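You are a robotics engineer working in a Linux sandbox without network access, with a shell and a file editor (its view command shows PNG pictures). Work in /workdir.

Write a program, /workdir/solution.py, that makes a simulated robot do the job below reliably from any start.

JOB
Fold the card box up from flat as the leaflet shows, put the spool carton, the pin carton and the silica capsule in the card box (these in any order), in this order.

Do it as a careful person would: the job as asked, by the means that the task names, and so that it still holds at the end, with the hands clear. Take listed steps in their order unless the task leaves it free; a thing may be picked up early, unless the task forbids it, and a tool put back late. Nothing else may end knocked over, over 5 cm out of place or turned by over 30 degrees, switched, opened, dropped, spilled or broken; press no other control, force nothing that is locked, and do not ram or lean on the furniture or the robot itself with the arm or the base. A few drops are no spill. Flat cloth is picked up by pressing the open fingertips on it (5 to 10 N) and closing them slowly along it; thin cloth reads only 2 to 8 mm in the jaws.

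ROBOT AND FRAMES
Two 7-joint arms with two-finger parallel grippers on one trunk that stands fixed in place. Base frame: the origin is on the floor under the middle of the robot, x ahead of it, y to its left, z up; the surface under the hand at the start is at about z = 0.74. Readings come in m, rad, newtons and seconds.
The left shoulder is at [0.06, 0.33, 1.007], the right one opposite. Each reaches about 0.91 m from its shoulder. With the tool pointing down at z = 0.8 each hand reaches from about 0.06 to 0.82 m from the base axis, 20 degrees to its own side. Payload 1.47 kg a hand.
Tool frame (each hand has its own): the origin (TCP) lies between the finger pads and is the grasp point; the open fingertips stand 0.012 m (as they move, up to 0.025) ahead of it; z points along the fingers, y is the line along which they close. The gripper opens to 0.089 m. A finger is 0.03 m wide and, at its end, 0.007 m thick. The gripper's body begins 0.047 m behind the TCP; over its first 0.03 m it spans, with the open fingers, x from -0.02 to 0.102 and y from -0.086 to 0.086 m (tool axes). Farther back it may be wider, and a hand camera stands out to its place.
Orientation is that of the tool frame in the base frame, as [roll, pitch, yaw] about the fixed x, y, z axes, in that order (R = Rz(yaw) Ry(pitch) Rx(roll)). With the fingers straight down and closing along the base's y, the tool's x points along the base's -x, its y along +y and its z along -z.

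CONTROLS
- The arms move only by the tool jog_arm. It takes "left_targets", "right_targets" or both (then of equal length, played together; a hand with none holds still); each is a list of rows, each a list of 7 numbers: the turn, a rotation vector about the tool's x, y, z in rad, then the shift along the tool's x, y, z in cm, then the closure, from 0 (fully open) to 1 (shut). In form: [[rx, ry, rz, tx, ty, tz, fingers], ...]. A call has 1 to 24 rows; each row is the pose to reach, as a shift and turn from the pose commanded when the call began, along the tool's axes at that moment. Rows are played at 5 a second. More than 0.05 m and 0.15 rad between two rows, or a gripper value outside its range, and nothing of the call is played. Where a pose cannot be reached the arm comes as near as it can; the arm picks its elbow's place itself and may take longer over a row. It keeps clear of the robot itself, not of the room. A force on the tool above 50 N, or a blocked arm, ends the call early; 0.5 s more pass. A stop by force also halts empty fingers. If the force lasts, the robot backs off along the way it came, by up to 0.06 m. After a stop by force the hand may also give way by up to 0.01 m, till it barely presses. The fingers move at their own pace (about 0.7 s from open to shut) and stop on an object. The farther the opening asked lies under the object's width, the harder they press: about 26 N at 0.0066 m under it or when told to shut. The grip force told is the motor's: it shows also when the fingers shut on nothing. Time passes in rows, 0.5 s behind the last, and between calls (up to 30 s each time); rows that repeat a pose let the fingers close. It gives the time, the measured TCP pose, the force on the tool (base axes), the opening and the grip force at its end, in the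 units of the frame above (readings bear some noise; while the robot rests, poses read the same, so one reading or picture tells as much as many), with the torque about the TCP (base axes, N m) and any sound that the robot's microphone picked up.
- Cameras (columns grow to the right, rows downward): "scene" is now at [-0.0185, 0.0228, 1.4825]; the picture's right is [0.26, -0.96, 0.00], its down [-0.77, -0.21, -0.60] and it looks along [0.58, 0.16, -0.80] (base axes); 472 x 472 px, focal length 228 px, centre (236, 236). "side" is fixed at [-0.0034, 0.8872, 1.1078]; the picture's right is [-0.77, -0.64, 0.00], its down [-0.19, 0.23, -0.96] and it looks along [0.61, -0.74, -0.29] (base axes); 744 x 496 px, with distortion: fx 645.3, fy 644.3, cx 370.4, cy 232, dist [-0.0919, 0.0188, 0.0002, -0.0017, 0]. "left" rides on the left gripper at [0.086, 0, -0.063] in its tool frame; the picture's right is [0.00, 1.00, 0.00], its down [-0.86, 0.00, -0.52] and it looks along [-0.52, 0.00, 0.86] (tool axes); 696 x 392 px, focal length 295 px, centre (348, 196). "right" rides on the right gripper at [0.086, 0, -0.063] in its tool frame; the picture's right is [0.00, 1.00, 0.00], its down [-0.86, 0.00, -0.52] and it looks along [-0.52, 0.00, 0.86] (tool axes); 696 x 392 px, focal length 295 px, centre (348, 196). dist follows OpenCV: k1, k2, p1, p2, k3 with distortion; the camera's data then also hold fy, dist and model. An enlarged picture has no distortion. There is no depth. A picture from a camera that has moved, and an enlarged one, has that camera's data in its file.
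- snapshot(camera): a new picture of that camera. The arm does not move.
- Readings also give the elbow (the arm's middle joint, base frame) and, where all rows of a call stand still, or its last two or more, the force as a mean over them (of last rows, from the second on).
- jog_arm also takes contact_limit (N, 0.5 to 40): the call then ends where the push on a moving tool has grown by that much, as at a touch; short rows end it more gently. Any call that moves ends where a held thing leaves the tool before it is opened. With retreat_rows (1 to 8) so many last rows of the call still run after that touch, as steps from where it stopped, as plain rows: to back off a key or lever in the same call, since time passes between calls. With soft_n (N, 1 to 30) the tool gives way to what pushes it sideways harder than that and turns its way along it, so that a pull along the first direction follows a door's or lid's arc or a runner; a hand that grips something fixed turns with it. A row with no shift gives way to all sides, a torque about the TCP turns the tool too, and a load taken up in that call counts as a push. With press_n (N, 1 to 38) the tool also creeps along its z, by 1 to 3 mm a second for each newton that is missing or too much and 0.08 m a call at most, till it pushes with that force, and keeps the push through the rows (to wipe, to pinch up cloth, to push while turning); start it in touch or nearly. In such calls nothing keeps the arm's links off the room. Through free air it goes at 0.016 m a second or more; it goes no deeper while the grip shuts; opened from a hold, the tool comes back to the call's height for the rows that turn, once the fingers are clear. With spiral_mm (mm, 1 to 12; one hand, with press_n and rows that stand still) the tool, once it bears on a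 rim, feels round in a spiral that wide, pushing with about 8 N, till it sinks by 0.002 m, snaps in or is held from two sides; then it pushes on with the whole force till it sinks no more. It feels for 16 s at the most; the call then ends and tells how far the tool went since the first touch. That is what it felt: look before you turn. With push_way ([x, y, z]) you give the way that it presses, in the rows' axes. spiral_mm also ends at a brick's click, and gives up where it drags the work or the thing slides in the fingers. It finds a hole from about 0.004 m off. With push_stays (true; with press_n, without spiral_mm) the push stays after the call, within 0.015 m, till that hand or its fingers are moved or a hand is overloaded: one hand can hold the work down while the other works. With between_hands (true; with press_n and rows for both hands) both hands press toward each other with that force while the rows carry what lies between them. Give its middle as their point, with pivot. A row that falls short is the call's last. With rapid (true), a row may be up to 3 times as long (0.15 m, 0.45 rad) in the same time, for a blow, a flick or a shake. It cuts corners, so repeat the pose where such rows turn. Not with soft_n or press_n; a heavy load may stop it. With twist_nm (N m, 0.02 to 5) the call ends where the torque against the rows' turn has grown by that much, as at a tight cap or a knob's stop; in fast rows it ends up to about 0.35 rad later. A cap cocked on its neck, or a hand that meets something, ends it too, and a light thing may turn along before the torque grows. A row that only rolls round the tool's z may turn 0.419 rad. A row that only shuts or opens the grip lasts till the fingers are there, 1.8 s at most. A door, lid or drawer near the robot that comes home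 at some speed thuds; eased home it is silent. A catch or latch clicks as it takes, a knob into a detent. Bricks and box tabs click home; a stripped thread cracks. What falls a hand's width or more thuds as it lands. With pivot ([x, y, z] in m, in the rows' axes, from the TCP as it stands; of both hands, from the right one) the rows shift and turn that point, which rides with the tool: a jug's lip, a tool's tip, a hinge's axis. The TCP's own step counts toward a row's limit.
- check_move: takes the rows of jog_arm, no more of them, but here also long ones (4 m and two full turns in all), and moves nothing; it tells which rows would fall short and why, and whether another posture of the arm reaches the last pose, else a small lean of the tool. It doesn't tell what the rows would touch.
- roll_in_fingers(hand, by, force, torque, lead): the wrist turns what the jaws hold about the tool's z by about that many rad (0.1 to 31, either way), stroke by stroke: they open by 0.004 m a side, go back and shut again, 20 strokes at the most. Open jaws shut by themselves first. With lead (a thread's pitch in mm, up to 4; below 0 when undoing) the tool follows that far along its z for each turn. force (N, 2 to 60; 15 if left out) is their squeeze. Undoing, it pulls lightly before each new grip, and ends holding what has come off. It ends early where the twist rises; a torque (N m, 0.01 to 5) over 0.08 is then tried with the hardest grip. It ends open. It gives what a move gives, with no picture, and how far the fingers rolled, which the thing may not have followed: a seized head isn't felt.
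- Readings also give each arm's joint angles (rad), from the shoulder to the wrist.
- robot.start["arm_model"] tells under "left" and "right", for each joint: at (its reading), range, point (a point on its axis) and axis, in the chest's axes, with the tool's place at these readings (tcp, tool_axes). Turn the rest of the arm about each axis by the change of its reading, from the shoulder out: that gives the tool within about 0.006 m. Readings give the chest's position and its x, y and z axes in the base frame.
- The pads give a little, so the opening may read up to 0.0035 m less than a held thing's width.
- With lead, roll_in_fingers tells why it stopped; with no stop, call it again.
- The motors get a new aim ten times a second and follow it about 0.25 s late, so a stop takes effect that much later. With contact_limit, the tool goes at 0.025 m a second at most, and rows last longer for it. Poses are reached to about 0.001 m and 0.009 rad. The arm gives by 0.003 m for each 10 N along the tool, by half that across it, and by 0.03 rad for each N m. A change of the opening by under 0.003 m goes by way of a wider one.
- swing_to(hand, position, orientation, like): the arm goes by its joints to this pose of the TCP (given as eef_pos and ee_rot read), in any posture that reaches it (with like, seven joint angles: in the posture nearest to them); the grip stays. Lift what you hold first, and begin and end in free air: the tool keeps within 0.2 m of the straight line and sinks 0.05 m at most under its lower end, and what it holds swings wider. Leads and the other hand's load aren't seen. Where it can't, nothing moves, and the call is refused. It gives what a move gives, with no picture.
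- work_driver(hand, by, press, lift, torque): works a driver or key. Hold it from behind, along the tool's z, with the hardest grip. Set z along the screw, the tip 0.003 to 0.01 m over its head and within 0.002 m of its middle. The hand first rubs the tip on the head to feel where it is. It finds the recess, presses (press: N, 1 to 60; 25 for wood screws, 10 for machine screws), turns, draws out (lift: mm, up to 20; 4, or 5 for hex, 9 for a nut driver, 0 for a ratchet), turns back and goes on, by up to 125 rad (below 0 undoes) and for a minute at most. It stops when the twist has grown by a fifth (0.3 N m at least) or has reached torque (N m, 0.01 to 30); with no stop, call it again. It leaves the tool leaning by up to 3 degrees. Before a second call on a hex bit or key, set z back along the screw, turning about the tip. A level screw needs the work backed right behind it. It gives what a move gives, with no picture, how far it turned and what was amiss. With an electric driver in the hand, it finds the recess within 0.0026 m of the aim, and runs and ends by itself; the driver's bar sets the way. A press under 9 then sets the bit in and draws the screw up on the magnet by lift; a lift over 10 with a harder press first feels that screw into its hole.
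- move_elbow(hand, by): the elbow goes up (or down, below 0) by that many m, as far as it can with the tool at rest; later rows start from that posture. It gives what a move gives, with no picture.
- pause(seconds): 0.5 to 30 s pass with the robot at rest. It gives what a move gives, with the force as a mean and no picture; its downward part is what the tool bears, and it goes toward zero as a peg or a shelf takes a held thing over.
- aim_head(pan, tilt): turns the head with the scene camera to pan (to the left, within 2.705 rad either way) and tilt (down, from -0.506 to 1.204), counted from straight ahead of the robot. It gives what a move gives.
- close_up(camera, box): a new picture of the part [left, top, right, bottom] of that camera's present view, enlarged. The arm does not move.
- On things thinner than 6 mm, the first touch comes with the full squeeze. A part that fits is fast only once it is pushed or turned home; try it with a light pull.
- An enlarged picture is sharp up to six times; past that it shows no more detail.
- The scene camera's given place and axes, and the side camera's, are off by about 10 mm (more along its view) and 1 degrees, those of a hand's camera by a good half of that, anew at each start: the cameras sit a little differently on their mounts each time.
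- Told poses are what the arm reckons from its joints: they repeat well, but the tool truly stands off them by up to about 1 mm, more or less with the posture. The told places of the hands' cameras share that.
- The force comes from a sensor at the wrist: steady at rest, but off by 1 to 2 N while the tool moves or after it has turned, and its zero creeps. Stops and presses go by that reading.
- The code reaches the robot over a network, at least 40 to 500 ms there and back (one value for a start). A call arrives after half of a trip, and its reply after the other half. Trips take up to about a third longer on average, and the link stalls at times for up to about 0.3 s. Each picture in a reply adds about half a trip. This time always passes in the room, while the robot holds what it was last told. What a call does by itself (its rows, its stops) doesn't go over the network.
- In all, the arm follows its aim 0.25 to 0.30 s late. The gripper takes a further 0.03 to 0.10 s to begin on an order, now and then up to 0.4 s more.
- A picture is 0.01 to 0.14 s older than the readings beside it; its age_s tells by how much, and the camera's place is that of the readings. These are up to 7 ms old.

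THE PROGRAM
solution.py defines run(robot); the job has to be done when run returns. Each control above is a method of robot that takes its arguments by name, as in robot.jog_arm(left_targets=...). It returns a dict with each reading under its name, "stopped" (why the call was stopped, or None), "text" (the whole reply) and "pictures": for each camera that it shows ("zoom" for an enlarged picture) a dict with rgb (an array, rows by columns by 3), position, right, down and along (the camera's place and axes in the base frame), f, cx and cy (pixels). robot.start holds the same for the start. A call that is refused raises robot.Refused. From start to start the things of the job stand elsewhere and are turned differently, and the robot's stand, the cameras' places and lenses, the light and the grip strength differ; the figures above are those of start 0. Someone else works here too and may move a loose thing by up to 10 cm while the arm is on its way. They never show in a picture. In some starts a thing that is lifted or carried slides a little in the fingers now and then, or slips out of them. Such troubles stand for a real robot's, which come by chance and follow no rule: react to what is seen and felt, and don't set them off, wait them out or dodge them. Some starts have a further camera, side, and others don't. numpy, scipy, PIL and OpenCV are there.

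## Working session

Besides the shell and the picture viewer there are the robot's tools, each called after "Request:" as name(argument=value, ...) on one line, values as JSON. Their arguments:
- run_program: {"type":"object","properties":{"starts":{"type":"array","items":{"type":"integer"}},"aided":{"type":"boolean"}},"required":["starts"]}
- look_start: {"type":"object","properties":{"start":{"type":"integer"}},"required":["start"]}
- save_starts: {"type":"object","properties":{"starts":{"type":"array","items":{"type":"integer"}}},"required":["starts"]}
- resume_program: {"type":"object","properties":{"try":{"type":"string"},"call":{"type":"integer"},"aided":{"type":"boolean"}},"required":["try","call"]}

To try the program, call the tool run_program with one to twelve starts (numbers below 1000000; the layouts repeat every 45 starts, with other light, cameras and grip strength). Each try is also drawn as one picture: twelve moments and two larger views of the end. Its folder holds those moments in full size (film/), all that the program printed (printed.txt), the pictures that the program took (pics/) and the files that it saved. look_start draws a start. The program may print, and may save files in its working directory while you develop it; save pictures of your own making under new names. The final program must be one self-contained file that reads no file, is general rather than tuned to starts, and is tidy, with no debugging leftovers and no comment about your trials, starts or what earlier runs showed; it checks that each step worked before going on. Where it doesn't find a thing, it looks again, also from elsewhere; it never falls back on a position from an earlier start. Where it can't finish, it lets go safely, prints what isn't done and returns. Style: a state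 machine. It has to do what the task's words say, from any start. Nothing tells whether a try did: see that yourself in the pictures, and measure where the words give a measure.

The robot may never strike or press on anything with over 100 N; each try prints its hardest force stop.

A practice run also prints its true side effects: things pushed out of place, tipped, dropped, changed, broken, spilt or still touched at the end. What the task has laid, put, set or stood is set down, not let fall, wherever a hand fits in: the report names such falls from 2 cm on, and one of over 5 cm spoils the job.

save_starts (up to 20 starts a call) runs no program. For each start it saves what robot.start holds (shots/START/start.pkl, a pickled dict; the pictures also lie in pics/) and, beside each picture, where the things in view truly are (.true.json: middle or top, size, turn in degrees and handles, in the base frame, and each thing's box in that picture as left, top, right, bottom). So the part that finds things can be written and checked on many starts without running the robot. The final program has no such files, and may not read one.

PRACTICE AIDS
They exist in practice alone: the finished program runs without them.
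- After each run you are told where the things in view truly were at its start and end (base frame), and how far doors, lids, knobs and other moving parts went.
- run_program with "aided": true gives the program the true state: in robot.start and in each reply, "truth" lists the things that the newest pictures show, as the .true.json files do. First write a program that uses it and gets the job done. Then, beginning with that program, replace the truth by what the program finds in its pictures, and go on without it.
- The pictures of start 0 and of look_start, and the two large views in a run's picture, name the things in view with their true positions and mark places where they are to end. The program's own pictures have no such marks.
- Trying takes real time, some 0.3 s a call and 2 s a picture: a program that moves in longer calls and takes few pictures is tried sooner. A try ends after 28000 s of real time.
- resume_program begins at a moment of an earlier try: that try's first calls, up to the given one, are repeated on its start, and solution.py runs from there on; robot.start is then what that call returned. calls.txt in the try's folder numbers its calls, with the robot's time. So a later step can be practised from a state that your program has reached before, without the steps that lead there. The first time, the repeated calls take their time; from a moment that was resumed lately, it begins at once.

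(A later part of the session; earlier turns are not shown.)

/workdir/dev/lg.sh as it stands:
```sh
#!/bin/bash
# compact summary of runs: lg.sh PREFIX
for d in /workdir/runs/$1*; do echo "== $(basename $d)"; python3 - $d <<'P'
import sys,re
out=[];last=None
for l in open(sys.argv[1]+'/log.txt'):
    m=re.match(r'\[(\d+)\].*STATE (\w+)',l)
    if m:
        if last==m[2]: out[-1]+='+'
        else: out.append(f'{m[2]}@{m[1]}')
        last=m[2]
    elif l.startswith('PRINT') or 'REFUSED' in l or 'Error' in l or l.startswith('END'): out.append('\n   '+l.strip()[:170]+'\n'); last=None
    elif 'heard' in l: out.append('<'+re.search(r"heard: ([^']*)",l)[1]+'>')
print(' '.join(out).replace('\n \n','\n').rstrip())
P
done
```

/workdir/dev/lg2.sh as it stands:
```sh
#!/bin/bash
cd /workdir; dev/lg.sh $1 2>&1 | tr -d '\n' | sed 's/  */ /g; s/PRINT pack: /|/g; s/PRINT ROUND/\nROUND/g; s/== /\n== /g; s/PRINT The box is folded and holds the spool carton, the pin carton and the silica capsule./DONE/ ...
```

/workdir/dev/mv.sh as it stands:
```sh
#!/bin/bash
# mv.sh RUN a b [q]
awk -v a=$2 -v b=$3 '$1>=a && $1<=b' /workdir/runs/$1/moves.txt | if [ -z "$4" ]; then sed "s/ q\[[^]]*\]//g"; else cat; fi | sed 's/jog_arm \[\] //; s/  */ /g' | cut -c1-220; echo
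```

Request:
run_program(starts=[21,34,3,17,2,31], aided=true)

```text
start 21: the program ran to its end; ended at 1548 s after 816 calls; force stops 1, the hardest at 50 N; side effects: sample pin was dropped, not set down; sample drier was dropped, not set down; pin carton was let fall 8 cm into its place; silica capsule was let fall 7 cm into its place; picture: runs/035_start21/film.png
truly, at the start (base frame, m): card box middle [0.568, -0.058, 0.741], turned 116.0 degrees; spool carton middle [0.578, 0.271, 0.756], turned 64.0 degrees; card box inside top [0.564, -0.06, 0.743], turned 116.0 degrees; pin carton middle [0.489, -0.368, 0.756], turned 5.0 degrees; silica capsule middle [0.554, -0.367, 0.757], turned -127.0 degrees; card box right outer wall middle [0.506, 0.067, 0.741], turned to 0.0 degrees (shut 90.0, open 0.0); card box right wall top middle [0.491, 0.098, 0.741], turned to 0.0 degrees (shut 90.0, open 0.0); card box right back ear middle [0.422, 0.02, 0.741], turned to 0.0 degrees (shut 90.0, open 0.0); card box right inner wall middle [0.476, 0.129, 0.741], turned to 0.0 degrees (shut 90.0, open 0.0); card box right front ear middle [0.595, 0.105, 0.741], turned to 0.0 degrees (shut 90.0, open 0.0); card box back wall middle [0.48, -0.102, 0.741], turned to 0.0 degrees (shut 90.0, open 0.0); card box front wall middle [0.656, -0.015, 0.741], turned to 0.0 degrees (shut 90.0, open 0.0); card box left back ear middle [0.541, -0.222, 0.741], turned to 0.0 degrees (shut 90.0, open 0.0); card box left outer wall middle [0.63, -0.184, 0.741], turned to 0.0 degrees (shut 90.0, open 0.0); card box left front ear middle [0.714, -0.137, 0.741], turned to 0.0 degrees (shut 90.0, open 0.0); card box left wall top middle [0.645, -0.215, 0.741],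 turned to 0.0 degrees (shut 90.0, open 0.0)
truly, at the end (base frame, m): card box middle [0.389, 0.074, 0.741], turned -90.0 degrees; spool carton middle [0.388, 0.12, 0.759], turned 88.0 degrees; card box inside top [0.393, 0.074, 0.743], turned -90.0 degrees; pin carton middle [0.404, 0.006, 0.759], turned 168.0 degrees; silica capsule middle [0.444, -0.094, 0.759], turned -11.0 degrees; stop post middle [0.456, 0.595, 0.786], turned -90.0 degrees; punch holder middle [0.456, 0.655, 0.76], turned -90.0 degrees; card box left wall top middle [0.39, 0.179, 0.804], turned to 91.3 degrees (shut 90.0, open 0.0); card box left front ear middle [0.352, 0.179, 0.773], turned to 89.6 degrees (shut 90.0, open 0.0); card box left outer wall middle [0.39, 0.182, 0.773], turned to 89.5 degrees (shut 90.0, open 0.0); card box left inner wall middle [0.39, 0.175, 0.773], turned to 88.0 degrees (shut 90.0, open 0.0); top plate middle [0.636, 0.655, 0.751], turned -90.0 degrees; card box left back ear middle [0.428, 0.179, 0.773], turned to 89.6 degrees (shut 90.0, open 0.0)
truly, parts that move: card box right outer wall turns from 90 (shut) to 0 (open) degrees: 0 at the start, 0 to 90.4 on the way, 89.5 at the end; card box right wall top turns from 90 (shut) to 0 (open) degrees: 0 at the start, 0 to 90.8 on the way, 90.8 at the end; card box right back ear turns from 90 (shut) to 0 (open) degrees: 0 at the start, -54.2 to 156 on the way, 89.6 at the end; card box right inner wall turns from 90 (shut) to 0 (open) degrees: 0 at the start, 0 to 109.3 on the way, 88.5 at the end; card box right front ear turns from 90 (shut) to 0 (open) degrees: 0 at the start, -56.7 to 149.6 on the way, 89.6 at the end; card box back wall turns from 90 (shut) to 0 (open) degrees: 0 at the start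, 0 to 153.7 on the way, 87.3 at the end; card box front wall turns from 90 (shut) to 0 (open) degrees: 0 at the start, 0 to 154.4 on the way, 88 at the end; card box left back ear turns from 90 (shut) to 0 (open) degrees: 0 at the start, -54.2 to 155.8 on the way, 89.6 at the end

start 34: the program ran to its end; ended at 1329 s after 812 calls; force stops 0; side effects: none; picture: runs/035_start34/film.png
truly, at the start (base frame, m): card box middle [0.594, -0.18, 0.741], turned 95.0 degrees; spool carton middle [0.68, 0.214, 0.756], turned 158.0 degrees; card box inside top [0.59, -0.181, 0.743], turned 95.0 degrees; pin carton middle [0.764, -0.298, 0.756], turned 144.0 degrees; silica capsule middle [0.738, -0.416, 0.757], turned 59.0 degrees; card box back wall middle [0.496, -0.189, 0.741], turned to 0.0 degrees (shut 90.0, open 0.0); card box left back ear middle [0.51, -0.323, 0.741], turned to 0.0 degrees (shut 90.0, open 0.0); card box right back ear middle [0.486, -0.055, 0.741], turned to 0.0 degrees (shut 90.0, open 0.0); card box right inner wall middle [0.576, 0.028, 0.741], turned to 0.0 degrees (shut 90.0, open 0.0); card box right wall top middle [0.579, -0.006, 0.741], turned to 0.0 degrees (shut 90.0, open 0.0); card box left outer wall middle [0.606, -0.32, 0.741], turned to 0.0 degrees (shut 90.0, open 0.0); card box right outer wall middle [0.582, -0.041, 0.741], turned to 0.0 degrees (shut 90.0, open 0.0); card box left wall top middle [0.609, -0.355, 0.741], turned to 0.0 degrees (shut 90.0, open 0.0); card box left inner wall middle [0.612, -0.389, 0.741], turned to 0.0 degrees (shut 90.0, open 0.0)
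truly, at the end (base frame, m): card box middle [0.411, 0.023, 0.741], turned -63.0 degrees; spool carton middle [0.39, 0.066, 0.759], turned 117.0 degrees; card box inside top [0.414, 0.025, 0.743], turned -63.0 degrees; pin carton middle [0.67, -0.1, 0.78], turned 107.0 degrees; silica capsule middle [0.669, 0.025, 0.759], turned 114.0 degrees; punch holder middle [0.506, 0.605, 0.76], turned -90.0 degrees; top plate middle [0.686, 0.605, 0.751], turned -90.0 degrees; card box left wall top middle [0.363, 0.117, 0.804], turned to 91.2 degrees (shut 90.0, open 0.0); card box left back ear middle [0.397, 0.134, 0.773], turned to 89.6 degrees (shut 90.0, open 0.0)
truly, parts that move: card box back wall turns from 90 (shut) to 0 (open) degrees: 0 at the start, 0 to 152.7 on the way, 87.8 at the end; card box left back ear turns from 90 (shut) to 0 (open) degrees: 0 at the start, -50.8 to 157.8 on the way, 89.6 at the end; card box right back ear turns from 90 (shut) to 0 (open) degrees: 0 at the start, -50.8 to 155.1 on the way, 89.6 at the end; card box right inner wall turns from 90 (shut) to 0 (open) degrees: 0 at the start, 0 to 109.3 on the way, 88.6 at the end; card box right wall top turns from 90 (shut) to 0 (open) degrees: 0 at the start, 0 to 91 on the way, 90.8 at the end; card box left outer wall turns from 90 (shut) to 0 (open) degrees: 0 at the start, 0 to 90.4 on the way, 89.5 at the end; card box right outer wall turns from 90 (shut) to 0 (open) degrees: 0 at the start, -0.1 to 90.4 on the way, 89.5 at the end; card box left wall top turns from 90 (shut) to 0 (open) degrees: 0 at the start, 0 to 91.3 on the way, 91.2 at the end

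start 3: the program ran to its end; ended at 2643 s after 1570 calls; force stops 1, the hardest at 50 N; side effects: sample drier was dropped, not set down; silica capsule was let fall 7 cm into its place; picture: runs/035_start3/film.png
truly, at the start (base frame, m): card box middle [0.5, -0.112, 0.741], turned 68.0 degrees; spool carton middle [0.502, 0.307, 0.756], turned -100.0 degrees; card box inside top [0.496, -0.11, 0.743], turned 68.0 degrees; pin carton middle [0.418, -0.407, 0.756], turned 79.0 degrees; silica capsule middle [0.534, -0.359, 0.757], turned 162.0 degrees; card box left inner wall middle [0.421, -0.305, 0.741], turned to 0.0 degrees (shut 90.0, open 0.0); card box left wall top middle [0.434, -0.273, 0.741], turned to 0.0 degrees (shut 90.0, open 0.0); card box left outer wall middle [0.447, -0.241, 0.741], turned to 0.0 degrees (shut 90.0, open 0.0); card box left front ear middle [0.539, -0.273, 0.741], turned to 0.0 degrees (shut 90.0, open 0.0); card box right back ear middle [0.461, 0.05, 0.741], turned to 0.0 degrees (shut 90.0, open 0.0); card box left back ear middle [0.359, -0.2, 0.741], turned to 0.0 degrees (shut 90.0, open 0.0); card box back wall middle [0.409, -0.074, 0.741], turned to 0.0 degrees (shut 90.0, open 0.0); card box right outer wall middle [0.553, 0.018, 0.741], turned to 0.0 degrees (shut 90.0, open 0.0); card box front wall middle [0.591, -0.149, 0.741], turned to 0.0 degrees (shut 90.0, open 0.0); card box right wall top middle [0.566, 0.05, 0.741], turned to 0.0 degrees (shut 90.0, open 0.0); card box right inner wall middle [0.579, 0.082, 0.741], turned to 0.0 degrees (shut 90.0, open 0.0)
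truly, at the end (base frame, m): card box middle [0.376, 0.024, 0.741], turned -84.0 degrees; spool carton middle [0.36, 0.076, 0.759], turned -16.0 degrees; card box inside top [0.38, 0.025, 0.743], turned -84.0 degrees; pin carton middle [0.36, -0.004, 0.759], turned -14.0 degrees; silica capsule middle [0.411, 0.033, 0.762], turned 80.0 degrees; stop post middle [0.456, 0.595, 0.786], turned -90.0 degrees; punch holder middle [0.456, 0.655, 0.76], turned -90.0 degrees; top plate middle [0.636, 0.655, 0.751], turned -90.0 degrees; card box left wall top middle [0.364, 0.129, 0.804], turned to 92.0 degrees (shut 90.0, open 0.0); card box left outer wall middle [0.364, 0.132, 0.773], turned to 89.5 degrees (shut 90.0, open 0.0); card box left back ear middle [0.402, 0.133, 0.773], turned to 89.6 degrees (shut 90.0, open 0.0); card box left front ear middle [0.327, 0.125, 0.773], turned to 89.6 degrees (shut 90.0, open 0.0); card box left inner wall middle [0.365, 0.125, 0.773], turned to 87.3 degrees (shut 90.0, open 0.0)
truly, parts that move: card box left inner wall turns from 90 (shut) to 0 (open) degrees: 0 at the start, 0 to 108.8 on the way, 87.3 at the end; card box left wall top turns from 90 (shut) to 0 (open) degrees: 0 at the start, 0 to 92.3 on the way, 92 at the end; card box left outer wall turns from 90 (shut) to 0 (open) degrees: 0 at the start, 0 to 90.4 on the way, 89.5 at the end; card box left front ear turns from 90 (shut) to 0 (open) degrees: 0 at the start, -51.1 to 152 on the way, 89.6 at the end; card box right back ear turns from 90 (shut) to 0 (open) degrees: 0 at the start, -53.9 to 155.2 on the way, 89.6 at the end; card box left back ear turns from 90 (shut) to 0 (open) degrees: 0 at the start, -53.9 to 153.9 on the way, 89.6 at the end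; card box back wall turns from 90 (shut) to 0 (open) degrees: 0 at the start, 0 to 153.6 on the way, 87.2 at the end; card box right outer wall turns from 90 (shut) to 0 (open) degrees: 0 at the start, -0.1 to 90.4 on the way, 89.5 at the end

start 17: the program ran to its end; ended at 1697 s after 1044 calls; force stops 0; side effects: sample spool was dropped, not set down; spool carton was let fall 8 cm into its place; picture: runs/035_start17/film.png
truly, at the start (base frame, m): card box middle [0.528, 0.085, 0.741], turned 118.0 degrees; spool carton middle [0.504, 0.339, 0.756], turned 17.0 degrees; card box inside top [0.524, 0.083, 0.743], turned 118.0 degrees; pin carton middle [0.418, -0.368, 0.756], turned -28.0 degrees; silica capsule middle [0.471, -0.257, 0.757], turned 26.0 degrees; card box left back ear middle [0.507, -0.08, 0.741], turned to 0.0 degrees (shut 90.0, open 0.0); card box right outer wall middle [0.461, 0.208, 0.741], turned to 0.0 degrees (shut 90.0, open 0.0); card box right back ear middle [0.378, 0.158, 0.741], turned to 0.0 degrees (shut 90.0, open 0.0); card box right wall top middle [0.444, 0.239, 0.741], turned to 0.0 degrees (shut 90.0, open 0.0); card box right inner wall middle [0.428, 0.269, 0.741], turned to 0.0 degrees (shut 90.0, open 0.0); card box back wall middle [0.441, 0.038, 0.741], turned to 0.0 degrees (shut 90.0, open 0.0); card box right front ear middle [0.549, 0.25, 0.741], turned to 0.0 degrees (shut 90.0, open 0.0); card box left wall top middle [0.611, -0.069, 0.741], turned to 0.0 degrees (shut 90.0, open 0.0); card box left outer wall middle [0.595, -0.038, 0.741], turned to 0.0 degrees (shut 90.0, open 0.0); card box left inner wall middle [0.628, -0.099, 0.741], turned to 0.0 degrees (shut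 90.0, open 0.0); card box front wall middle [0.614, 0.132, 0.741], turned to 0.0 degrees (shut 90.0, open 0.0)
truly, at the end (base frame, m): card box middle [0.44, -0.086, 0.741], turned -76.0 degrees; spool carton middle [0.421, -0.016, 0.759], turned 92.0 degrees; card box inside top [0.444, -0.085, 0.743], turned -76.0 degrees; pin carton middle [0.696, -0.071, 0.78], turned 111.0 degrees; silica capsule middle [0.626, 0.036, 0.757], turned 160.0 degrees; stop post middle [0.456, 0.645, 0.786], turned -90.0 degrees; round punch middle [0.456, 0.705, 0.767], turned -90.0 degrees; punch holder middle [0.456, 0.705, 0.76], turned -90.0 degrees; card box right front ear middle [0.43, -0.197, 0.773], turned to 89.6 degrees (shut 90.0, open 0.0); card box right wall top middle [0.466, -0.188, 0.804], turned to 90.7 degrees (shut 90.0, open 0.0); card box right outer wall middle [0.467, -0.191, 0.773], turned to 89.5 degrees (shut 90.0, open 0.0); card box right inner wall middle [0.465, -0.184, 0.773], turned to 88.7 degrees (shut 90.0, open 0.0); top plate middle [0.636, 0.705, 0.751], turned -90.0 degrees; card box right back ear middle [0.503, -0.178, 0.772], turned to 89.6 degrees (shut 90.0, open 0.0)
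truly, parts that move: card box left back ear turns from 90 (shut) to 0 (open) degrees: 0 at the start, -56.9 to 157.5 on the way, 89.6 at the end; card box right outer wall turns from 90 (shut) to 0 (open) degrees: 0 at the start, 0 to 90.4 on the way, 89.5 at the end; card box right back ear turns from 90 (shut) to 0 (open) degrees: 0 at the start, -56.9 to 156 on the way, 89.6 at the end; card box right wall top turns from 90 (shut) to 0 (open) degrees: 0 at the start, 0 to 91 on the way, 90.7 at the end; card box right inner wall turns from 90 (shut) to 0 (open) degrees: 0 at the start, 0 to 108.8 on the way, 88.7 at the end; card box back wall turns from 90 (shut) to 0 (open) degrees: 0 at the start, 0 to 154.5 on the way, 88.5 at the end; card box right front ear turns from 90 (shut) to 0 (open) degrees: 0 at the start, -58.4 to 150 on the way, 89.6 at the end; card box left wall top turns from 90 (shut) to 0 (open) degrees: 0 at the start, 0 to 91.3 on the way, 91.1 at the end

start 2: the program ran to its end; ended at 3057 s after 1872 calls; force stops 0; side effects: sample box on the floor; sample spool on the floor; sample spool was dropped, not set down; spool carton was let fall 82 cm into its place; picture: runs/035_start2/film.png
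truly, at the start (base frame, m): card box middle [0.636, 0.04, 0.741], turned -97.0 degrees; spool carton middle [0.568, 0.415, 0.756], turned -38.0 degrees; card box inside top [0.64, 0.04, 0.743], turned -97.0 degrees; pin carton middle [0.665, -0.318, 0.756], turned 121.0 degrees; silica capsule middle [0.807, -0.154, 0.757], turned -156.0 degrees; card box right front ear middle [0.525, -0.082, 0.741], turned to 0.0 degrees (shut 90.0, open 0.0); card box right inner wall middle [0.612, -0.167, 0.741], turned to 0.0 degrees (shut 90.0, open 0.0); card box right wall top middle [0.616, -0.133, 0.741], turned to 0.0 degrees (shut 90.0, open 0.0); card box right outer wall middle [0.62, -0.099, 0.741], turned to 0.0 degrees (shut 90.0, open 0.0); card box left front ear middle [0.556, 0.185, 0.741], turned to 0.0 degrees (shut 90.0, open 0.0); card box front wall middle [0.539, 0.052, 0.741], turned to 0.0 degrees (shut 90.0, open 0.0); card box right back ear middle [0.717, -0.105, 0.741], turned to 0.0 degrees (shut 90.0, open 0.0); card box left outer wall middle [0.652, 0.179, 0.741], turned to 0.0 degrees (shut 90.0, open 0.0); card box left wall top middle [0.656, 0.214, 0.741], turned to 0.0 degrees (shut 90.0, open 0.0); card box left inner wall middle [0.66, 0.248, 0.741], turned to 0.0 degrees (shut 90.0, open 0.0); card box back wall middle [0.734, 0.029, 0.741], turned to 0.0 degrees (shut 90.0, open 0.0)
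truly, at the end (base frame, m): 
truly, parts that move: card box right front ear turns from 90 (shut) to 0 (open) degrees: 0 at the start, -46.8 to 154.6 on the way, 89.6 at the end; card box right inner wall turns from 90 (shut) to 0 (open) degrees: 0 at the start, 0 to 110.5 on the way, 89.3 at the end; card box right wall top turns from 90 (shut) to 0 (open) degrees: 0 at the start, 0 to 90.3 on the way, 90.1 at the end; card box right outer wall turns from 90 (shut) to 0 (open) degrees: 0 at the start, 0 to 90.4 on the way, 89.5 at the end; card box left front ear turns from 90 (shut) to 0 (open) degrees: 0 at the start, -46.8 to 155.7 on the way, 89.6 at the end; card box front wall turns from 90 (shut) to 0 (open) degrees: 0 at the start, 0 to 151.6 on the way, 87.5 at the end; card box right back ear turns from 90 (shut) to 0 (open) degrees: 0 at the start, -32.2 to 150.1 on the way, 89.6 at the end; card box left outer wall turns from 90 (shut) to 0 (open) degrees: 0 at the start, 0 to 90.4 on the way, 89.5 at the end

start 31: the program ran to its end; ended at 2575 s after 1233 calls; force stops 0; side effects: none; picture: runs/035_start31/film.png
truly, at the start (base frame, m): card box middle [0.438, -0.131, 0.741], turned 135.0 degrees; spool carton middle [0.52, 0.276, 0.756], turned -46.0 degrees; card box inside top [0.435, -0.134, 0.743], turned 135.0 degrees; pin carton middle [0.639, -0.349, 0.756], turned 158.0 degrees; silica capsule middle [0.402, -0.393, 0.757], turned -68.0 degrees; card box front wall middle [0.508, -0.061, 0.741], turned to 0.0 degrees (shut 90.0, open 0.0); card box left back ear middle [0.465, -0.295, 0.741], turned to 0.0 degrees (shut 90.0, open 0.0); card box right front ear middle [0.411, 0.033, 0.741], turned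 to 0.0 degrees (shut 90.0, open 0.0); card box back wall middle [0.369, -0.2, 0.741], turned to 0.0 degrees (shut 90.0, open 0.0); card box left outer wall middle [0.537, -0.23, 0.741], turned to 0.0 degrees (shut 90.0, open 0.0); card box left front ear middle [0.602, -0.158, 0.741], turned to 0.0 degrees (shut 90.0, open 0.0); card box left wall top middle [0.562, -0.254, 0.741], turned to 0.0 degrees (shut 90.0, open 0.0); leaflet middle [0.808, 0.098, 0.873], turned -82.0 degrees; card box left inner wall middle [0.586, -0.279, 0.741], turned to 0.0 degrees (shut 90.0, open 0.0); card box right outer wall middle [0.339, -0.032, 0.741], turned to 0.0 degrees (shut 90.0, open 0.0); card box right wall top middle [0.314, -0.007, 0.741], turned to 0.0 degrees (shut 90.0, open 0.0)
truly, at the end (base frame, m): card box middle [0.35, 0.04, 0.741], turned -86.0 degrees; spool carton middle [0.348, 0.088, 0.759], turned 83.0 degrees; card box inside top [0.354, 0.041, 0.743], turned -86.0 degrees; pin carton middle [0.588, -0.073, 0.78], turned -63.0 degrees; silica capsule middle [0.572, 0.051, 0.757], turned -39.0 degrees; stop post middle [0.406, 0.645, 0.786], turned -90.0 degrees; round punch middle [0.406, 0.705, 0.767], turned -90.0 degrees; punch holder middle [0.406, 0.705, 0.76], turned -90.0 degrees; top plate middle [0.586, 0.705, 0.751], turned -90.0 degrees; card box left wall top middle [0.342, 0.145, 0.804], turned to 91.1 degrees (shut 90.0, open 0.0); card box left outer wall middle [0.342, 0.149, 0.773], turned to 89.5 degrees (shut 90.0, open 0.0); card box left back ear middle [0.38, 0.148, 0.773], turned to 89.6 degrees (shut 90.0, open 0.0); card box left front ear middle [0.305, 0.143, 0.773], turned to 89.6 degrees (shut 90.0, open 0.0); card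 box left inner wall middle [0.343, 0.142, 0.773], turned to 88.2 degrees (shut 90.0, open 0.0)
truly, parts that move: card box front wall turns from 90 (shut) to 0 (open) degrees: 0 at the start, 0 to 154.5 on the way, 88 at the end; card box left back ear turns from 90 (shut) to 0 (open) degrees: 0 at the start, -55.4 to 154.5 on the way, 89.6 at the end; card box right front ear turns from 90 (shut) to 0 (open) degrees: 0 at the start, -56.9 to 151.8 on the way, 89.6 at the end; card box back wall turns from 90 (shut) to 0 (open) degrees: 0 at the start, 0 to 154 on the way, 87 at the end; card box left outer wall turns from 90 (shut) to 0 (open) degrees: 0 at the start, 0 to 90.4 on the way, 89.5 at the end; card box left front ear turns from 90 (shut) to 0 (open) degrees: 0 at the start, -56.9 to 150.7 on the way, 89.6 at the end; card box left wall top turns from 90 (shut) to 0 (open) degrees: 0 at the start, 0 to 91.4 on the way, 91.1 at the end; card box left inner wall turns from 90 (shut) to 0 (open) degrees: 0 at the start, 0 to 110.4 on the way, 88.2 at the end
```

```bash
cd /workdir; dev/lg2.sh 035 | sed 's/survey@0.*<click, click>+ <click, click>+//; s/pack@/@/g' | cut -c1-1500
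```

```text
== 035_start17 @335 <thud> |DROP spool d=0.040 @354 |spool drawn @369+ <thud> |DROP pin d=0.039 @405 |pin drawn @419+ |DROP capsule d=0.025 @453+ check@478 DONE 
ROUND [('spo', [46, -0, 19], 0), ('pin', [-48, 0, 19], 0), ('sil', [1, 2, 22], 88)] @536 |DROP spool d=0.026 @552+ |DROP pin d=0.030 @588 |right hand lost what it held @602+ REFUSED jog_arm row 1 steps farther than a row can; nothing moved |row 1 steps farther than a row can; nothing moved @643+ check@662 DONE 
ROUND [('spo', [46, 1, 19], 180), ('pin', [-49, 0, 19], 180), ('sil', [-1, 1, 20], 0)] @713 |DROP spool d=-0.016 @729 |spool drawn @744 |spool drawn @758 |spool drawn @772 |spool is not to be made out under hand @781 |spool lies elsewhere now @794+ |DROP pin d=0.038 @817 |pin lies elsewhere now @829 |pin lies elsewhere now @841 |pin lies elsewhere now @853+ |an arm was held up (out of reach) PRINT withdrawing: an arm was held up (out of reach) @903 |an arm was held up (out of reach) PRINT withdrawing: an arm was held up (out of reach) @905 |an arm was held up (out of reach) PRINT withdrawing: an arm was held up (out of reach) @907 |an arm was held up (out of reach) PRINT putting back: an arm was held up (out of reach) PRINT withdrawing: an arm was held up (out of reach) @935 |an arm was held up (out of reach) PRINT withdrawing: an arm was held up (out of reach) @937 |an arm was held up (out of reach) @940 |an arm was held up (out of reach) PRINT withdrawing: an arm was held up (out of reach) @966 |an arm was held up (out of reach) PRINT withdrawing: an arm was held up (out of reach) @968 |an arm was held up (out of reach) PRINT withdrawing: an arm was held up (out of reach) @970 |right hand lost what it held @993+ PRINT Gave up at 'pack' (last trouble: right hand lost what it held). Not done: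 putting pin in, putting capsule in. 
ROUND [('spo', [73, -1, 19], 180), ('pin', [-49, 252, 40], 90), ('sil', [72, 210, 17], 0)] END 1043 1697.0 real 1521
== 035_start2 @296 |DROP spool d=0.023 @315+ |DROP pin d=-0.010 @352 |pin drawn @372 |pin drawn @391 |pin lies elsewhere now @403 |pin drawn @422+ |DROP capsule d=-0.010 @443 |capsule drawn @462 |capsule drawn @480 |capsule drawn @503 |capsule drawn @526+ check@543 @546+ check@564 @567+ check@585 @588+ check@606 @609+ PRINT Gave up at 'check' (last trouble: capsule drawn). Not done: last check. 
ROUND [('spo', [43, 5, 19], 90), ('pin', [-65, 22, 19], 90), ('sil', [-49, -44, 22], 88)] PRINT out pin drawn PRINT out an arm was held up (out of reach) PRINT out pin lies elsewhere now @709 |DROP spool d=-0.006 @724++ |pin lies elsewhere now @788 |pin lies elsewhere now @800 |pin lies elsewhere now @812 |pin lies elsewhere now @824+ |DROP capsule d=-0.001 @852 |capsule drawn @875+ check@901 DONE 
ROUND [('spo', [46, 1, 19], 90), ('pin', [-65, 23, 19], 90), ('sil', [3, -0, 22], 88)] PRINT out pin lies elsewhere now PRINT out pin lies elsewhere now @966 |DROP spool d=-0.021 @981 |spool lies elsewhere now @995 |spool drawn @1015 |spool drawn @1035 |spool drawn @1055+ |pin drawn @1089 |pin drawn @1108 |pin lies elsewhere now @1120 |pin lies elsewhere now @1132+ |DROP capsule d=0.038 @1160+ check@1179 DONE 
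ROUND [('spo', [60, 8, 19], 90), ('pin', [-65, 23, 19], 90), ('sil', [-13, -0, 20], 0)] PRINT out pin drawn PRINT out spool drawn PRINT out spool lies elsewhere now @1270 |spool lies elsewhere now @1283 |spool lies elsewhere now @1296 |spool lies elsewhere now @1309 |spool lies elsewhere now @1322+ |DROP pin d=0.029 @1345+ |capsule lies elsewhere now @1375 |DROP capsule d=0.019 @1388+ check@1414 DONE 
ROUND [('spo', [60, 8, 19], 90), ('pin', [-35, 1, 19], 180), ('sil', [8, 0, 22], 88)] PRINT out spool lies elsewhere now PRINT out spool lies elsewhere now @1479 |spool lies elsewhere now @1492 |spool drawn @1512 <thud> |what hand holds did not come to stand where it should @1537 <thud> |DROP spool d=0.008 @1552 |spool is not to be seen @1568 |spool is not to be seen @1584 |spool is not to be seen @1600 |spool is not to be seen @1616 |spool is not to be seen @1632 |spool is not to be seen @1648 |spool is not to be seen @1664 |spool is not to be seen @1680 |spool is not to be seen @1696 |spool is not to be seen @1712 |spool is not to be seen @1728 |spool is not to be seen @1744 |spool is not to be seen @1760 |spool is not to be seen @1776 |spool is not to be seen @1792 |spool is not to be seen @1808 |spool is not to be seen @1824 |spool is not to be seen @1840 |spool is not to be seen @1856 |spool is not to be seen PRINT Gave up at 'pack' (last trouble: spool is not to be seen). Not done: putting spool in, putting pin in, putting capsule i 
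ROUND [('spo', [60, 8, 19], 90), ('pin', [-234, 268, 16], 180), ('sil', [-71, 294, 20], 88)] END 1872 3057.0 real 2660
== 035_start21 @276 |DROP spool d=-0.025 @295++ |DROP pin d=-0.013 @358 |an arm was held up (stopped in row 13 (right hand): force on tool passed its limit at 50 N (readings are from after stop); commanded pose @372 |pin drawn @385 |pin drawn @398 |pin drawn @411+ |DROP capsule d=0.031 @433 |what hand holds did not come to stand where it should @465 |what hand holds did not come to stand where it should @492 |what hand holds did not come to stand where it should @519 |what hand holds did not come to stand where it should @546 |what hand holds did not come to stand where it should @573 |what hand holds did not come to stand where it should @600 |what hand holds did not come to stand where it should @627 |what hand holds did not come to stand where it should @654 |what hand holds did not come to stand where it should @681 |what hand holds did not come to stand where it should @708 |what hand holds did not come to stand where it should @735 |what hand holds did not come to stand where it should @762 |what hand holds did not come to stand where it should @789 |what hand holds did not come to stand where it should PRINT Gave up at 'pack' (last trouble: what hand holds did not come to stand where it should). Not done: putting capsule in. 
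ROUND [('spo', [46, -1, 19], 0), ('pin', [-68, 15, 19], 90), ('sil', [-168, 56, 19], 88)] END 816 1547.9 real 1442
== 035_start3 @295 |DROP spool d=-0.015 @314+ <thud> |DROP pin d=0.034 @351 |pin drawn @365+ |DROP capsule d=0.023 @399+ check@418 DONE 
ROUND [('spo', [46, 3, 19], 90), ('pin', [-46, 2, 19], 0), ('sil', [-0, -0, 20], 180)] @476 |DROP spool d=0.028 @492+ |left hand lost what it held @541+ |DROP pin d=-0.001 @577+ <thud> |DROP capsule d=-0.014 @618 |capsule drawn @636 |capsule drawn @654 |capsule drawn @672 |capsule drawn @690+ check@702 DONE 
ROUND [('spo', [46, 1, 19], 90), ('pin', [-47, 0, 19], 0), ('sil', [-6, 17, 22], 88)] PRINT out capsule drawn PRINT out an arm was held up (stopped in row 8 (right hand): force on tool passed its limit at 50 N (readings are from after stop); commanded pose is PRINT out capsule drawn PRINT out pin drawn @812 |DROP spool d=-0.024 @828++ |DROP pin d=0.020 @891+ |capsule drawn @930 |capsule drawn @948 |capsule drawn @966 |capsule drawn @984+ check@996 DONE 
ROUND [('spo', [47, -9, 19], 90), ('pin', [-46, -8, 19], 180), ('sil', [-2, -39, 22], 88)] PRINT out capsule drawn PRINT out capsule drawn PRINT out capsule drawn @1085 |DROP spool d=-0.020 @1101++ |DROP pin d=0.039 @1165 |right hand lost what it held @1179+ |capsule drawn @1218 |capsule drawn @1236 |capsule drawn @1254 |capsule drawn @1272+ check@1284 DONE 
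ROUND [('spo', [48, 9, 19], 90), ('pin', [-36, 0, 19], 90), ('sil', [1, 29, 22], 88)] PRINT out capsule drawn PRINT out capsule drawn PRINT out capsule drawn PRINT out a finger met something beside pin PRINT out a finger met something beside spool PRINT out a finger met something beside pin @1391 |DROP spool d=0.028 @1407+++ |capsule drawn @1500 |capsule drawn @1518 |capsule drawn @1536 |capsule drawn @1554+ check@1566 DONE 
ROUND [('spo', [53, -10, 19], 90), ('pin', [-26, -19, 19], 90), ('sil', [5, 36, 22], 88)] END 1570 2642.4 real 2297
== 035_start31 @294 <thud> |DROP spool d=0.037 @313+ |DROP pin d=0.026 @349+ |DROP capsule d=-0.023 @384+ check@410 DONE 
ROUND [('spo', [48, 1, 19], 0), ('pin', [-47, 1, 19], 90), ('sil', [1, -2, 20], 0)] @468 |DROP spool d=-0.008 @484+ |DROP pin d=-0.023 @523+ |DROP capsule d=-0.028 @558+ check@581 DONE 
ROUND [('spo', [49, 3, 19], 0), ('pin', [-47, 2, 19], 90), ('sil', [2, -1, 20], 0)] @639 |DROP spool d=0.009 @655+ |DROP pin d=-0.014 @691++++++++++++++++++++ PRINT Gave up at 'pack' (last trouble: DROP pin d=-0.014). Not done: putting pin in, putting capsule in. 
ROUND [('spo', [48, 2, 19], 90), ('pin', [-130, 229, 40], 90), ('sil', [-5, 222, 17], 0)] END 1233 2574.3 real 1980
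== 035_start34 @311 |DROP spool d=0.003 @330+ <thud> |DROP pin d=0.023 @368 |pin drawn @382+ |DROP capsule d=-0.003 @417+ check@443 DONE 
ROUND [('spo', [47, -0, 19], 0), ('pin', [-47, 0, 19], 0), ('sil', [2, -2, 22], 88)] @500 |DROP spool d=0.017 @516+ |DROP pin d=0.004 @552 |pin lies elsewhere now @564 |pin lies elsewhere now @576 |pin lies elsewhere now @588 |pin lies elsewhere now @600 |pin lies elsewhere now @612 |an arm was held up (out of reach) PRINT putting back: an arm was held up (out of reach) PRINT withdrawing: an arm was held up (out of reach) @637 |an arm was held up (out of reach) PRINT withdrawing: an arm was held up (out of reach) @639 |an arm was held up (out of reach) PRINT withdrawing: an arm was held up (out of reach) @641+ |an arm was held up (out of reach) PRINT putting back: an arm was held up (out of reach) PRINT withdrawing: an arm was held up (out of reach) @694 |an arm was held up (out of reach) PRINT withdrawing: an arm was held up (out of reach) @696 |an arm was held up (out of reach) @699 |an arm was held up (stopped in row 20 (right hand): held thing left tool; commanded pose is now measured one) PRINT putting back: an arm was held up (out of reach) PRINT withdrawing: an arm was held up (out of reach) @724 |an arm was held up (out of reach) PRINT withdrawing: an arm was held up (out of reach) @726 |an arm was held up (out of reach) PRINT withdrawing: an arm was held up (out of reach) @728 |an arm was held up (out of reach) @731+ |an arm was held up (out of reach) PRINT putting back: an arm was held up (out of reach) PRINT withdrawing: an arm was held up (out of reach) @781 |an a
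ROUND [('spo', [48, 1, 19], 180), ('pin', [-227, 175, 40], 90), ('sil', [-115, 231, 19], 88)] END 812 1329.3 real 1278
```

```bash
cd /workdir && sed -n '/\[358\] t=/,/\[372\] t=/p;/\[465\] t=/,/\[492\] t=/p' runs/035_start21/log.txt | cut -c1-150; dev/mv.sh 035_start21 362 371 | cut -c1-130; dev/mv.sh 035_start21 482 488 | cut -c1-130; echo 34; sed -n '/\[612\] t=/,/\[637\] t=/p' runs/035_start34/log.txt | cut -c1-250;  dev/mv.sh 035_start34 629 637 | cut -c1-130; echo 17; grep -B4 REFUSED runs/035_start17/log.txt | cut -c1-200; dev/mv.sh 035_start17 636 642 | cut -c1-130; echo 3; grep -B5 "passed its limit" runs/035_start3/log.txt | cut -c1-160 | head -7
```

```text
[358] t=687 STATE pack clicks 0
  [359] obs [0.0] 0.3s (0.427,0.028,5.2) err(-0.1,-1.0,-0.0) Wf=87/88 Wb=87/87 Elf=88/90 Elb=90/90 Ol=88/90 Tl=84/91 Il=90/88 Erf=84/90 Erb=91/90 Or=9
  [360] item pin carton None ([0.448, -0.04, 0.759], 90)
  [361] item pin carton [ 0.4562 -0.0412  0.756 ] yaw 4 slope 0 up 1.00 err [ 8.2 -1.2 -3. ] -14 tilt 90
  [362] item silica capsule [ 0.5552 -0.3689  0.757 ] yaw 69 slope 0 up 1.00 err [ 1.2 -1.9  0. ] -0 tilt 0
  [365] item pin carton [ 0.4455 -0.0409  0.7592] yaw 4 slope 0 up 1.00 err [-2.5 -0.9  0.2] -14 tilt 90
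   ![369] jog_arm ['stopped in row 15 (right hand): touch']
   ![370] jog_arm ['stopped in row 13 (right hand): the force on the tool passed its limit at 50 N (the readings are from after the stop); the command
PRINT pack: an arm was held up (stopped in row 13 (right hand): the force on the tool passed its limit at 50 N (the readings are from after the stop);
[372] t=709 STATE pack clicks 0
[465] t=868 STATE pack clicks 0
  [466] obs [0.0] 0.3s (0.389,0.074,-0.4) err(-0.1,-0.2,-0.1) Wf=89/88 Wb=88/87 Elf=88/90 Elb=90/90 Ol=89/90 Tl=80/91 Il=90/88 Erf=84/90 Erb=91/90 Or=
  [467] item silica capsule [ 0.4369 -0.1058  0.757 ] yaw 59 slope 0 up 1.00 err [ -6.1 -11.8  -3. ] -0 tilt 88
  [470] item silica capsule None ([0.443, -0.094, 0.76], 88)
  [477] TUMBLED silica capsule [ 0.4423 -0.0962  0.757 ] yaw 7 slope 0 up 0.13 err [-0.7 -2.2 -3. ] -0 tilt 88
  [484] obs [0.0, 0.0] 0.3s (0.389,0.074,-0.4) err(-0.2,0.4,0.0) Wf=89/88 Wb=87/87 Elf=88/90 Elb=90/90 Ol=89/90 Tl=80/91 Il=90/88 Erf=83/90 Erb=91/90 
   ![486] jog_arm ['stopped in row 19 (right hand): touch']
PRINT pack: what the hand holds did not come to stand where it should
   ![489] jog_arm ['stopped in row 6 (right hand): touch']
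[492] t=918 STATE pack clicks 0
363 691.7 swing_to r [ 0.4564 -0.0417 0.9176] F[0.2 0.1 0. ] w0.0890
364 693.6 r [ 0.4559 -0.0409 0.8971] F[ 0. 0.4 -0.3] w0.0602
366 695.6 r [ 0.4568 -0.0413 0.9101] F[-0.4 0.4 -0.1] w0.0602
367 696.7 swing_to r [ 0.4453 -0.0409 0.9396] F[-0.4 0.3 -0.4] w0.0602
368 698.2 r [ 0.4457 -0.0408 0.8493] F[-0.1 0.2 -0.1] w0.0000
369 701.9 jog_arm ['contact_limit'] r [ 0.4458 -0.0404 0.7994] F[-0.7 -0.4 0.6] w0.0000
370 705.0 jog_arm ['press_n'] r [ 0.4456 -0.0117 0.7993] F[-0.2 0.4 0.8] w0.0000
371 706.6 r [ 0.4453 -0.0113 0.9098] F[-0.4 0.1 0. ] w0.0000

482 896.2 r [0.3897 0.1142 0.8671] F[ 0.9 -0.3 -0.6] w0.0397
485 898.2 r [0.3901 0.1145 0.8627] F[ 0.8 0. -0.3] w0.0397
486 902.6 jog_arm ['contact_limit'] r [0.3896 0.1146 0.813 ] F[0.7 0. 0.4] w0.0397
487 905.8 r [ 0.4416 -0.0968 0.8586] F[ 0.1 -0.1 -0.4] w0.0397
488 911.3 jog_arm ['contact_limit'] r [ 0.442 -0.0964 0.7889] F[-0.1 -0.2 -0.2] w0.0397

34
[612] t=991 STATE pack clicks 0
  [613] obs [0.0] 0.2s (0.410,0.023,26.8) err(-0.7,0.1,-0.2) Wf=87/88 Wb=88/88 Elf=85/90 Elb=93/90 Ol=91/90 Tl=86/91 Il=90/88 Erf=81/90 Erb=81/90 Or=89/90 Tr=79/91 Ir=90/89
  [614] item pin carton [ 0.6005 -0.0248  0.756 ] yaw 2 slope 0 up 1.00 err [ 24.5  -1.8 -24. ] -10 tilt 90
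  [615] item silica capsule [0.6843 0.034  0.757 ] yaw 26 slope 0 up 1.00 err [15.3  9.  -2. ] 0 tilt 88
  [618] item pin carton None ([0.576, -0.023, 0.78], 90)
  [625] TUMBLED pin carton [ 0.5764 -0.0238  0.7785] yaw 32 slope 89 up 0.01 err [ 0.4 -0.8 -1.5] 20 tilt 90
   ![633] jog_arm ['stopped in row 5 (right hand): touch']
   ![634] jog_arm ['right hand out of reach, approached as far as the arm can: row 18 (row 18: the arm is stretched; short by 0.004 m and 0.0 rad)']
PRINT pack: an arm was held up (out of reach)
   ![635] jog_arm ['right hand out of reach, approached as far as the arm can: row 2 (row 2: the arm is stretched; short by 0.01 m and 0.0 rad)']
PRINT putting back: an arm was held up (out of reach)
   ![637] jog_arm ['right hand out of reach, approached as far as the arm can: row 1 (row 1: the arm is stretched; short by 0.01 m and 0.0 rad)']
PRINT withdrawing: an arm was held up (out of reach)
[637] t=1034 STATE pack clicks 0
629 1014.6 r [ 0.5763 -0.024 0.8004] F[-0.2 -0.3 -0.1] w0.0397
630 1016.0 r [ 0.5763 -0.024 0.8004] F[-0.1 -0.4 -0.1] w0.0397
631 1018.8 r [ 0.6899 -0.09 0.883 ] F[-0.2 -0.4 -2.5] w0.0319
632 1024.4 jog_arm ['contact_limit'] r [ 0.69 -0.0898 0.8137] F[ 0.3 -0.2 -2.1] w0.0319
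633 1026.0 jog_arm ['contact_limit'] r [ 0.69 -0.0903 0.8054] F[ 0. -0.1 -1.8] w0.0319
634 1030.4 jog_arm ['contact_limit'] r [ 0.7355 -0.0665 0.8013] F[-0.8 -0.3 6.1] w0.0319
635 1031.4 r [ 0.7331 -0.0679 0.8245] F[-0.4 0.4 -1.6] w0.0319
636 1032.8 r [ 0.7329 -0.0676 0.8254] F[ 0.4 0.1 -0.2] w0.0481
637 1034.4 r [ 0.7311 -0.0678 0.8429] F[ 0.2 0.1 -0.1] w0.0481

17
  [625] item silica capsule [ 0.6848 -0.0333  0.757 ] yaw -25 slope 0 up 1.00 err [18.8 -5.3 -2. ] -0 tilt 88
  [628] item silica capsule None ([0.666, -0.028, 0.759], 88)
  [635] TUMBLED silica capsule [ 0.6658 -0.0289  0.757 ] yaw 79 slope 0 up -0.08 err [-0.2 -0.9 -2. ] 0 tilt 88
   ![641] jog_arm ['stopped in row 17 (right hand): the held thing left the tool; the commanded pose is now the measured one']
   REFUSED jog_arm row 1 steps farther than a row can; nothing moved 
636 1041.0 swing_to r [ 0.6664 -0.026 0.9179] F[-0.1 0. 0. ] w0.0684
637 1042.4 r [ 0.6662 -0.027 0.8577] F[-0.2 0.2 -0.2] w0.0684
638 1046.3 jog_arm ['contact_limit'] r [ 0.6662 -0.0284 0.7779] F[0.1 0. 0.3] w0.0684
639 1048.1 r [ 0.6663 -0.0283 0.778 ] F[ 0.1 -0.1 0.3] w0.0403
640 1049.7 r [ 0.6663 -0.0283 0.7782] F[0.1 0. 0.3] w0.0395
641 1053.7 r [0.5416 0.0051 0.866 ] F[0.1 0.3 0. ] w0.0000
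642 1054.8 r [0.5418 0.005 0.9098] F[ 0. -0.1 -0.3] w0.0000

3
  [725] obs [1.9] 0.2s (0.393,0.027,2.3) err(-0.5,0.4,0.2) Wf=88/88 Wb=88/87 Elf=88/90 Elb=83/90 Ol=89/90 Tl=72/92 Il=90/87 Erf=84/90 Erb=94/90 Or=89/90 Tr=72/9
  [726] item silica capsule [0.4058 0.0233 0.757 ] yaw -79 slope 0 up 1.00 err [15.8  1.3 -5. ] -0 tilt 88
  [729] item silica capsule None ([0.39, 0.022, 0.762], 88)
  [736] TUMBLED silica capsule [0.3902 0.0208 0.7618] yaw 87 slope 0 up -0.06 err [ 0.2 -1.2 -0.2] 0 tilt 88
   ![739] jog_arm ['stopped in row 15 (right hand): touch']
   ![740] jog_arm ['stopped in row 8 (right hand): the force on the tool passed its limit at 50 N (the readings are from after the stop); the commanded pose is 
PRINT out an arm was held up (stopped in row 8 (right hand): the force on the tool passed its limit at 50 N (the readings are from after the stop); the commande
```

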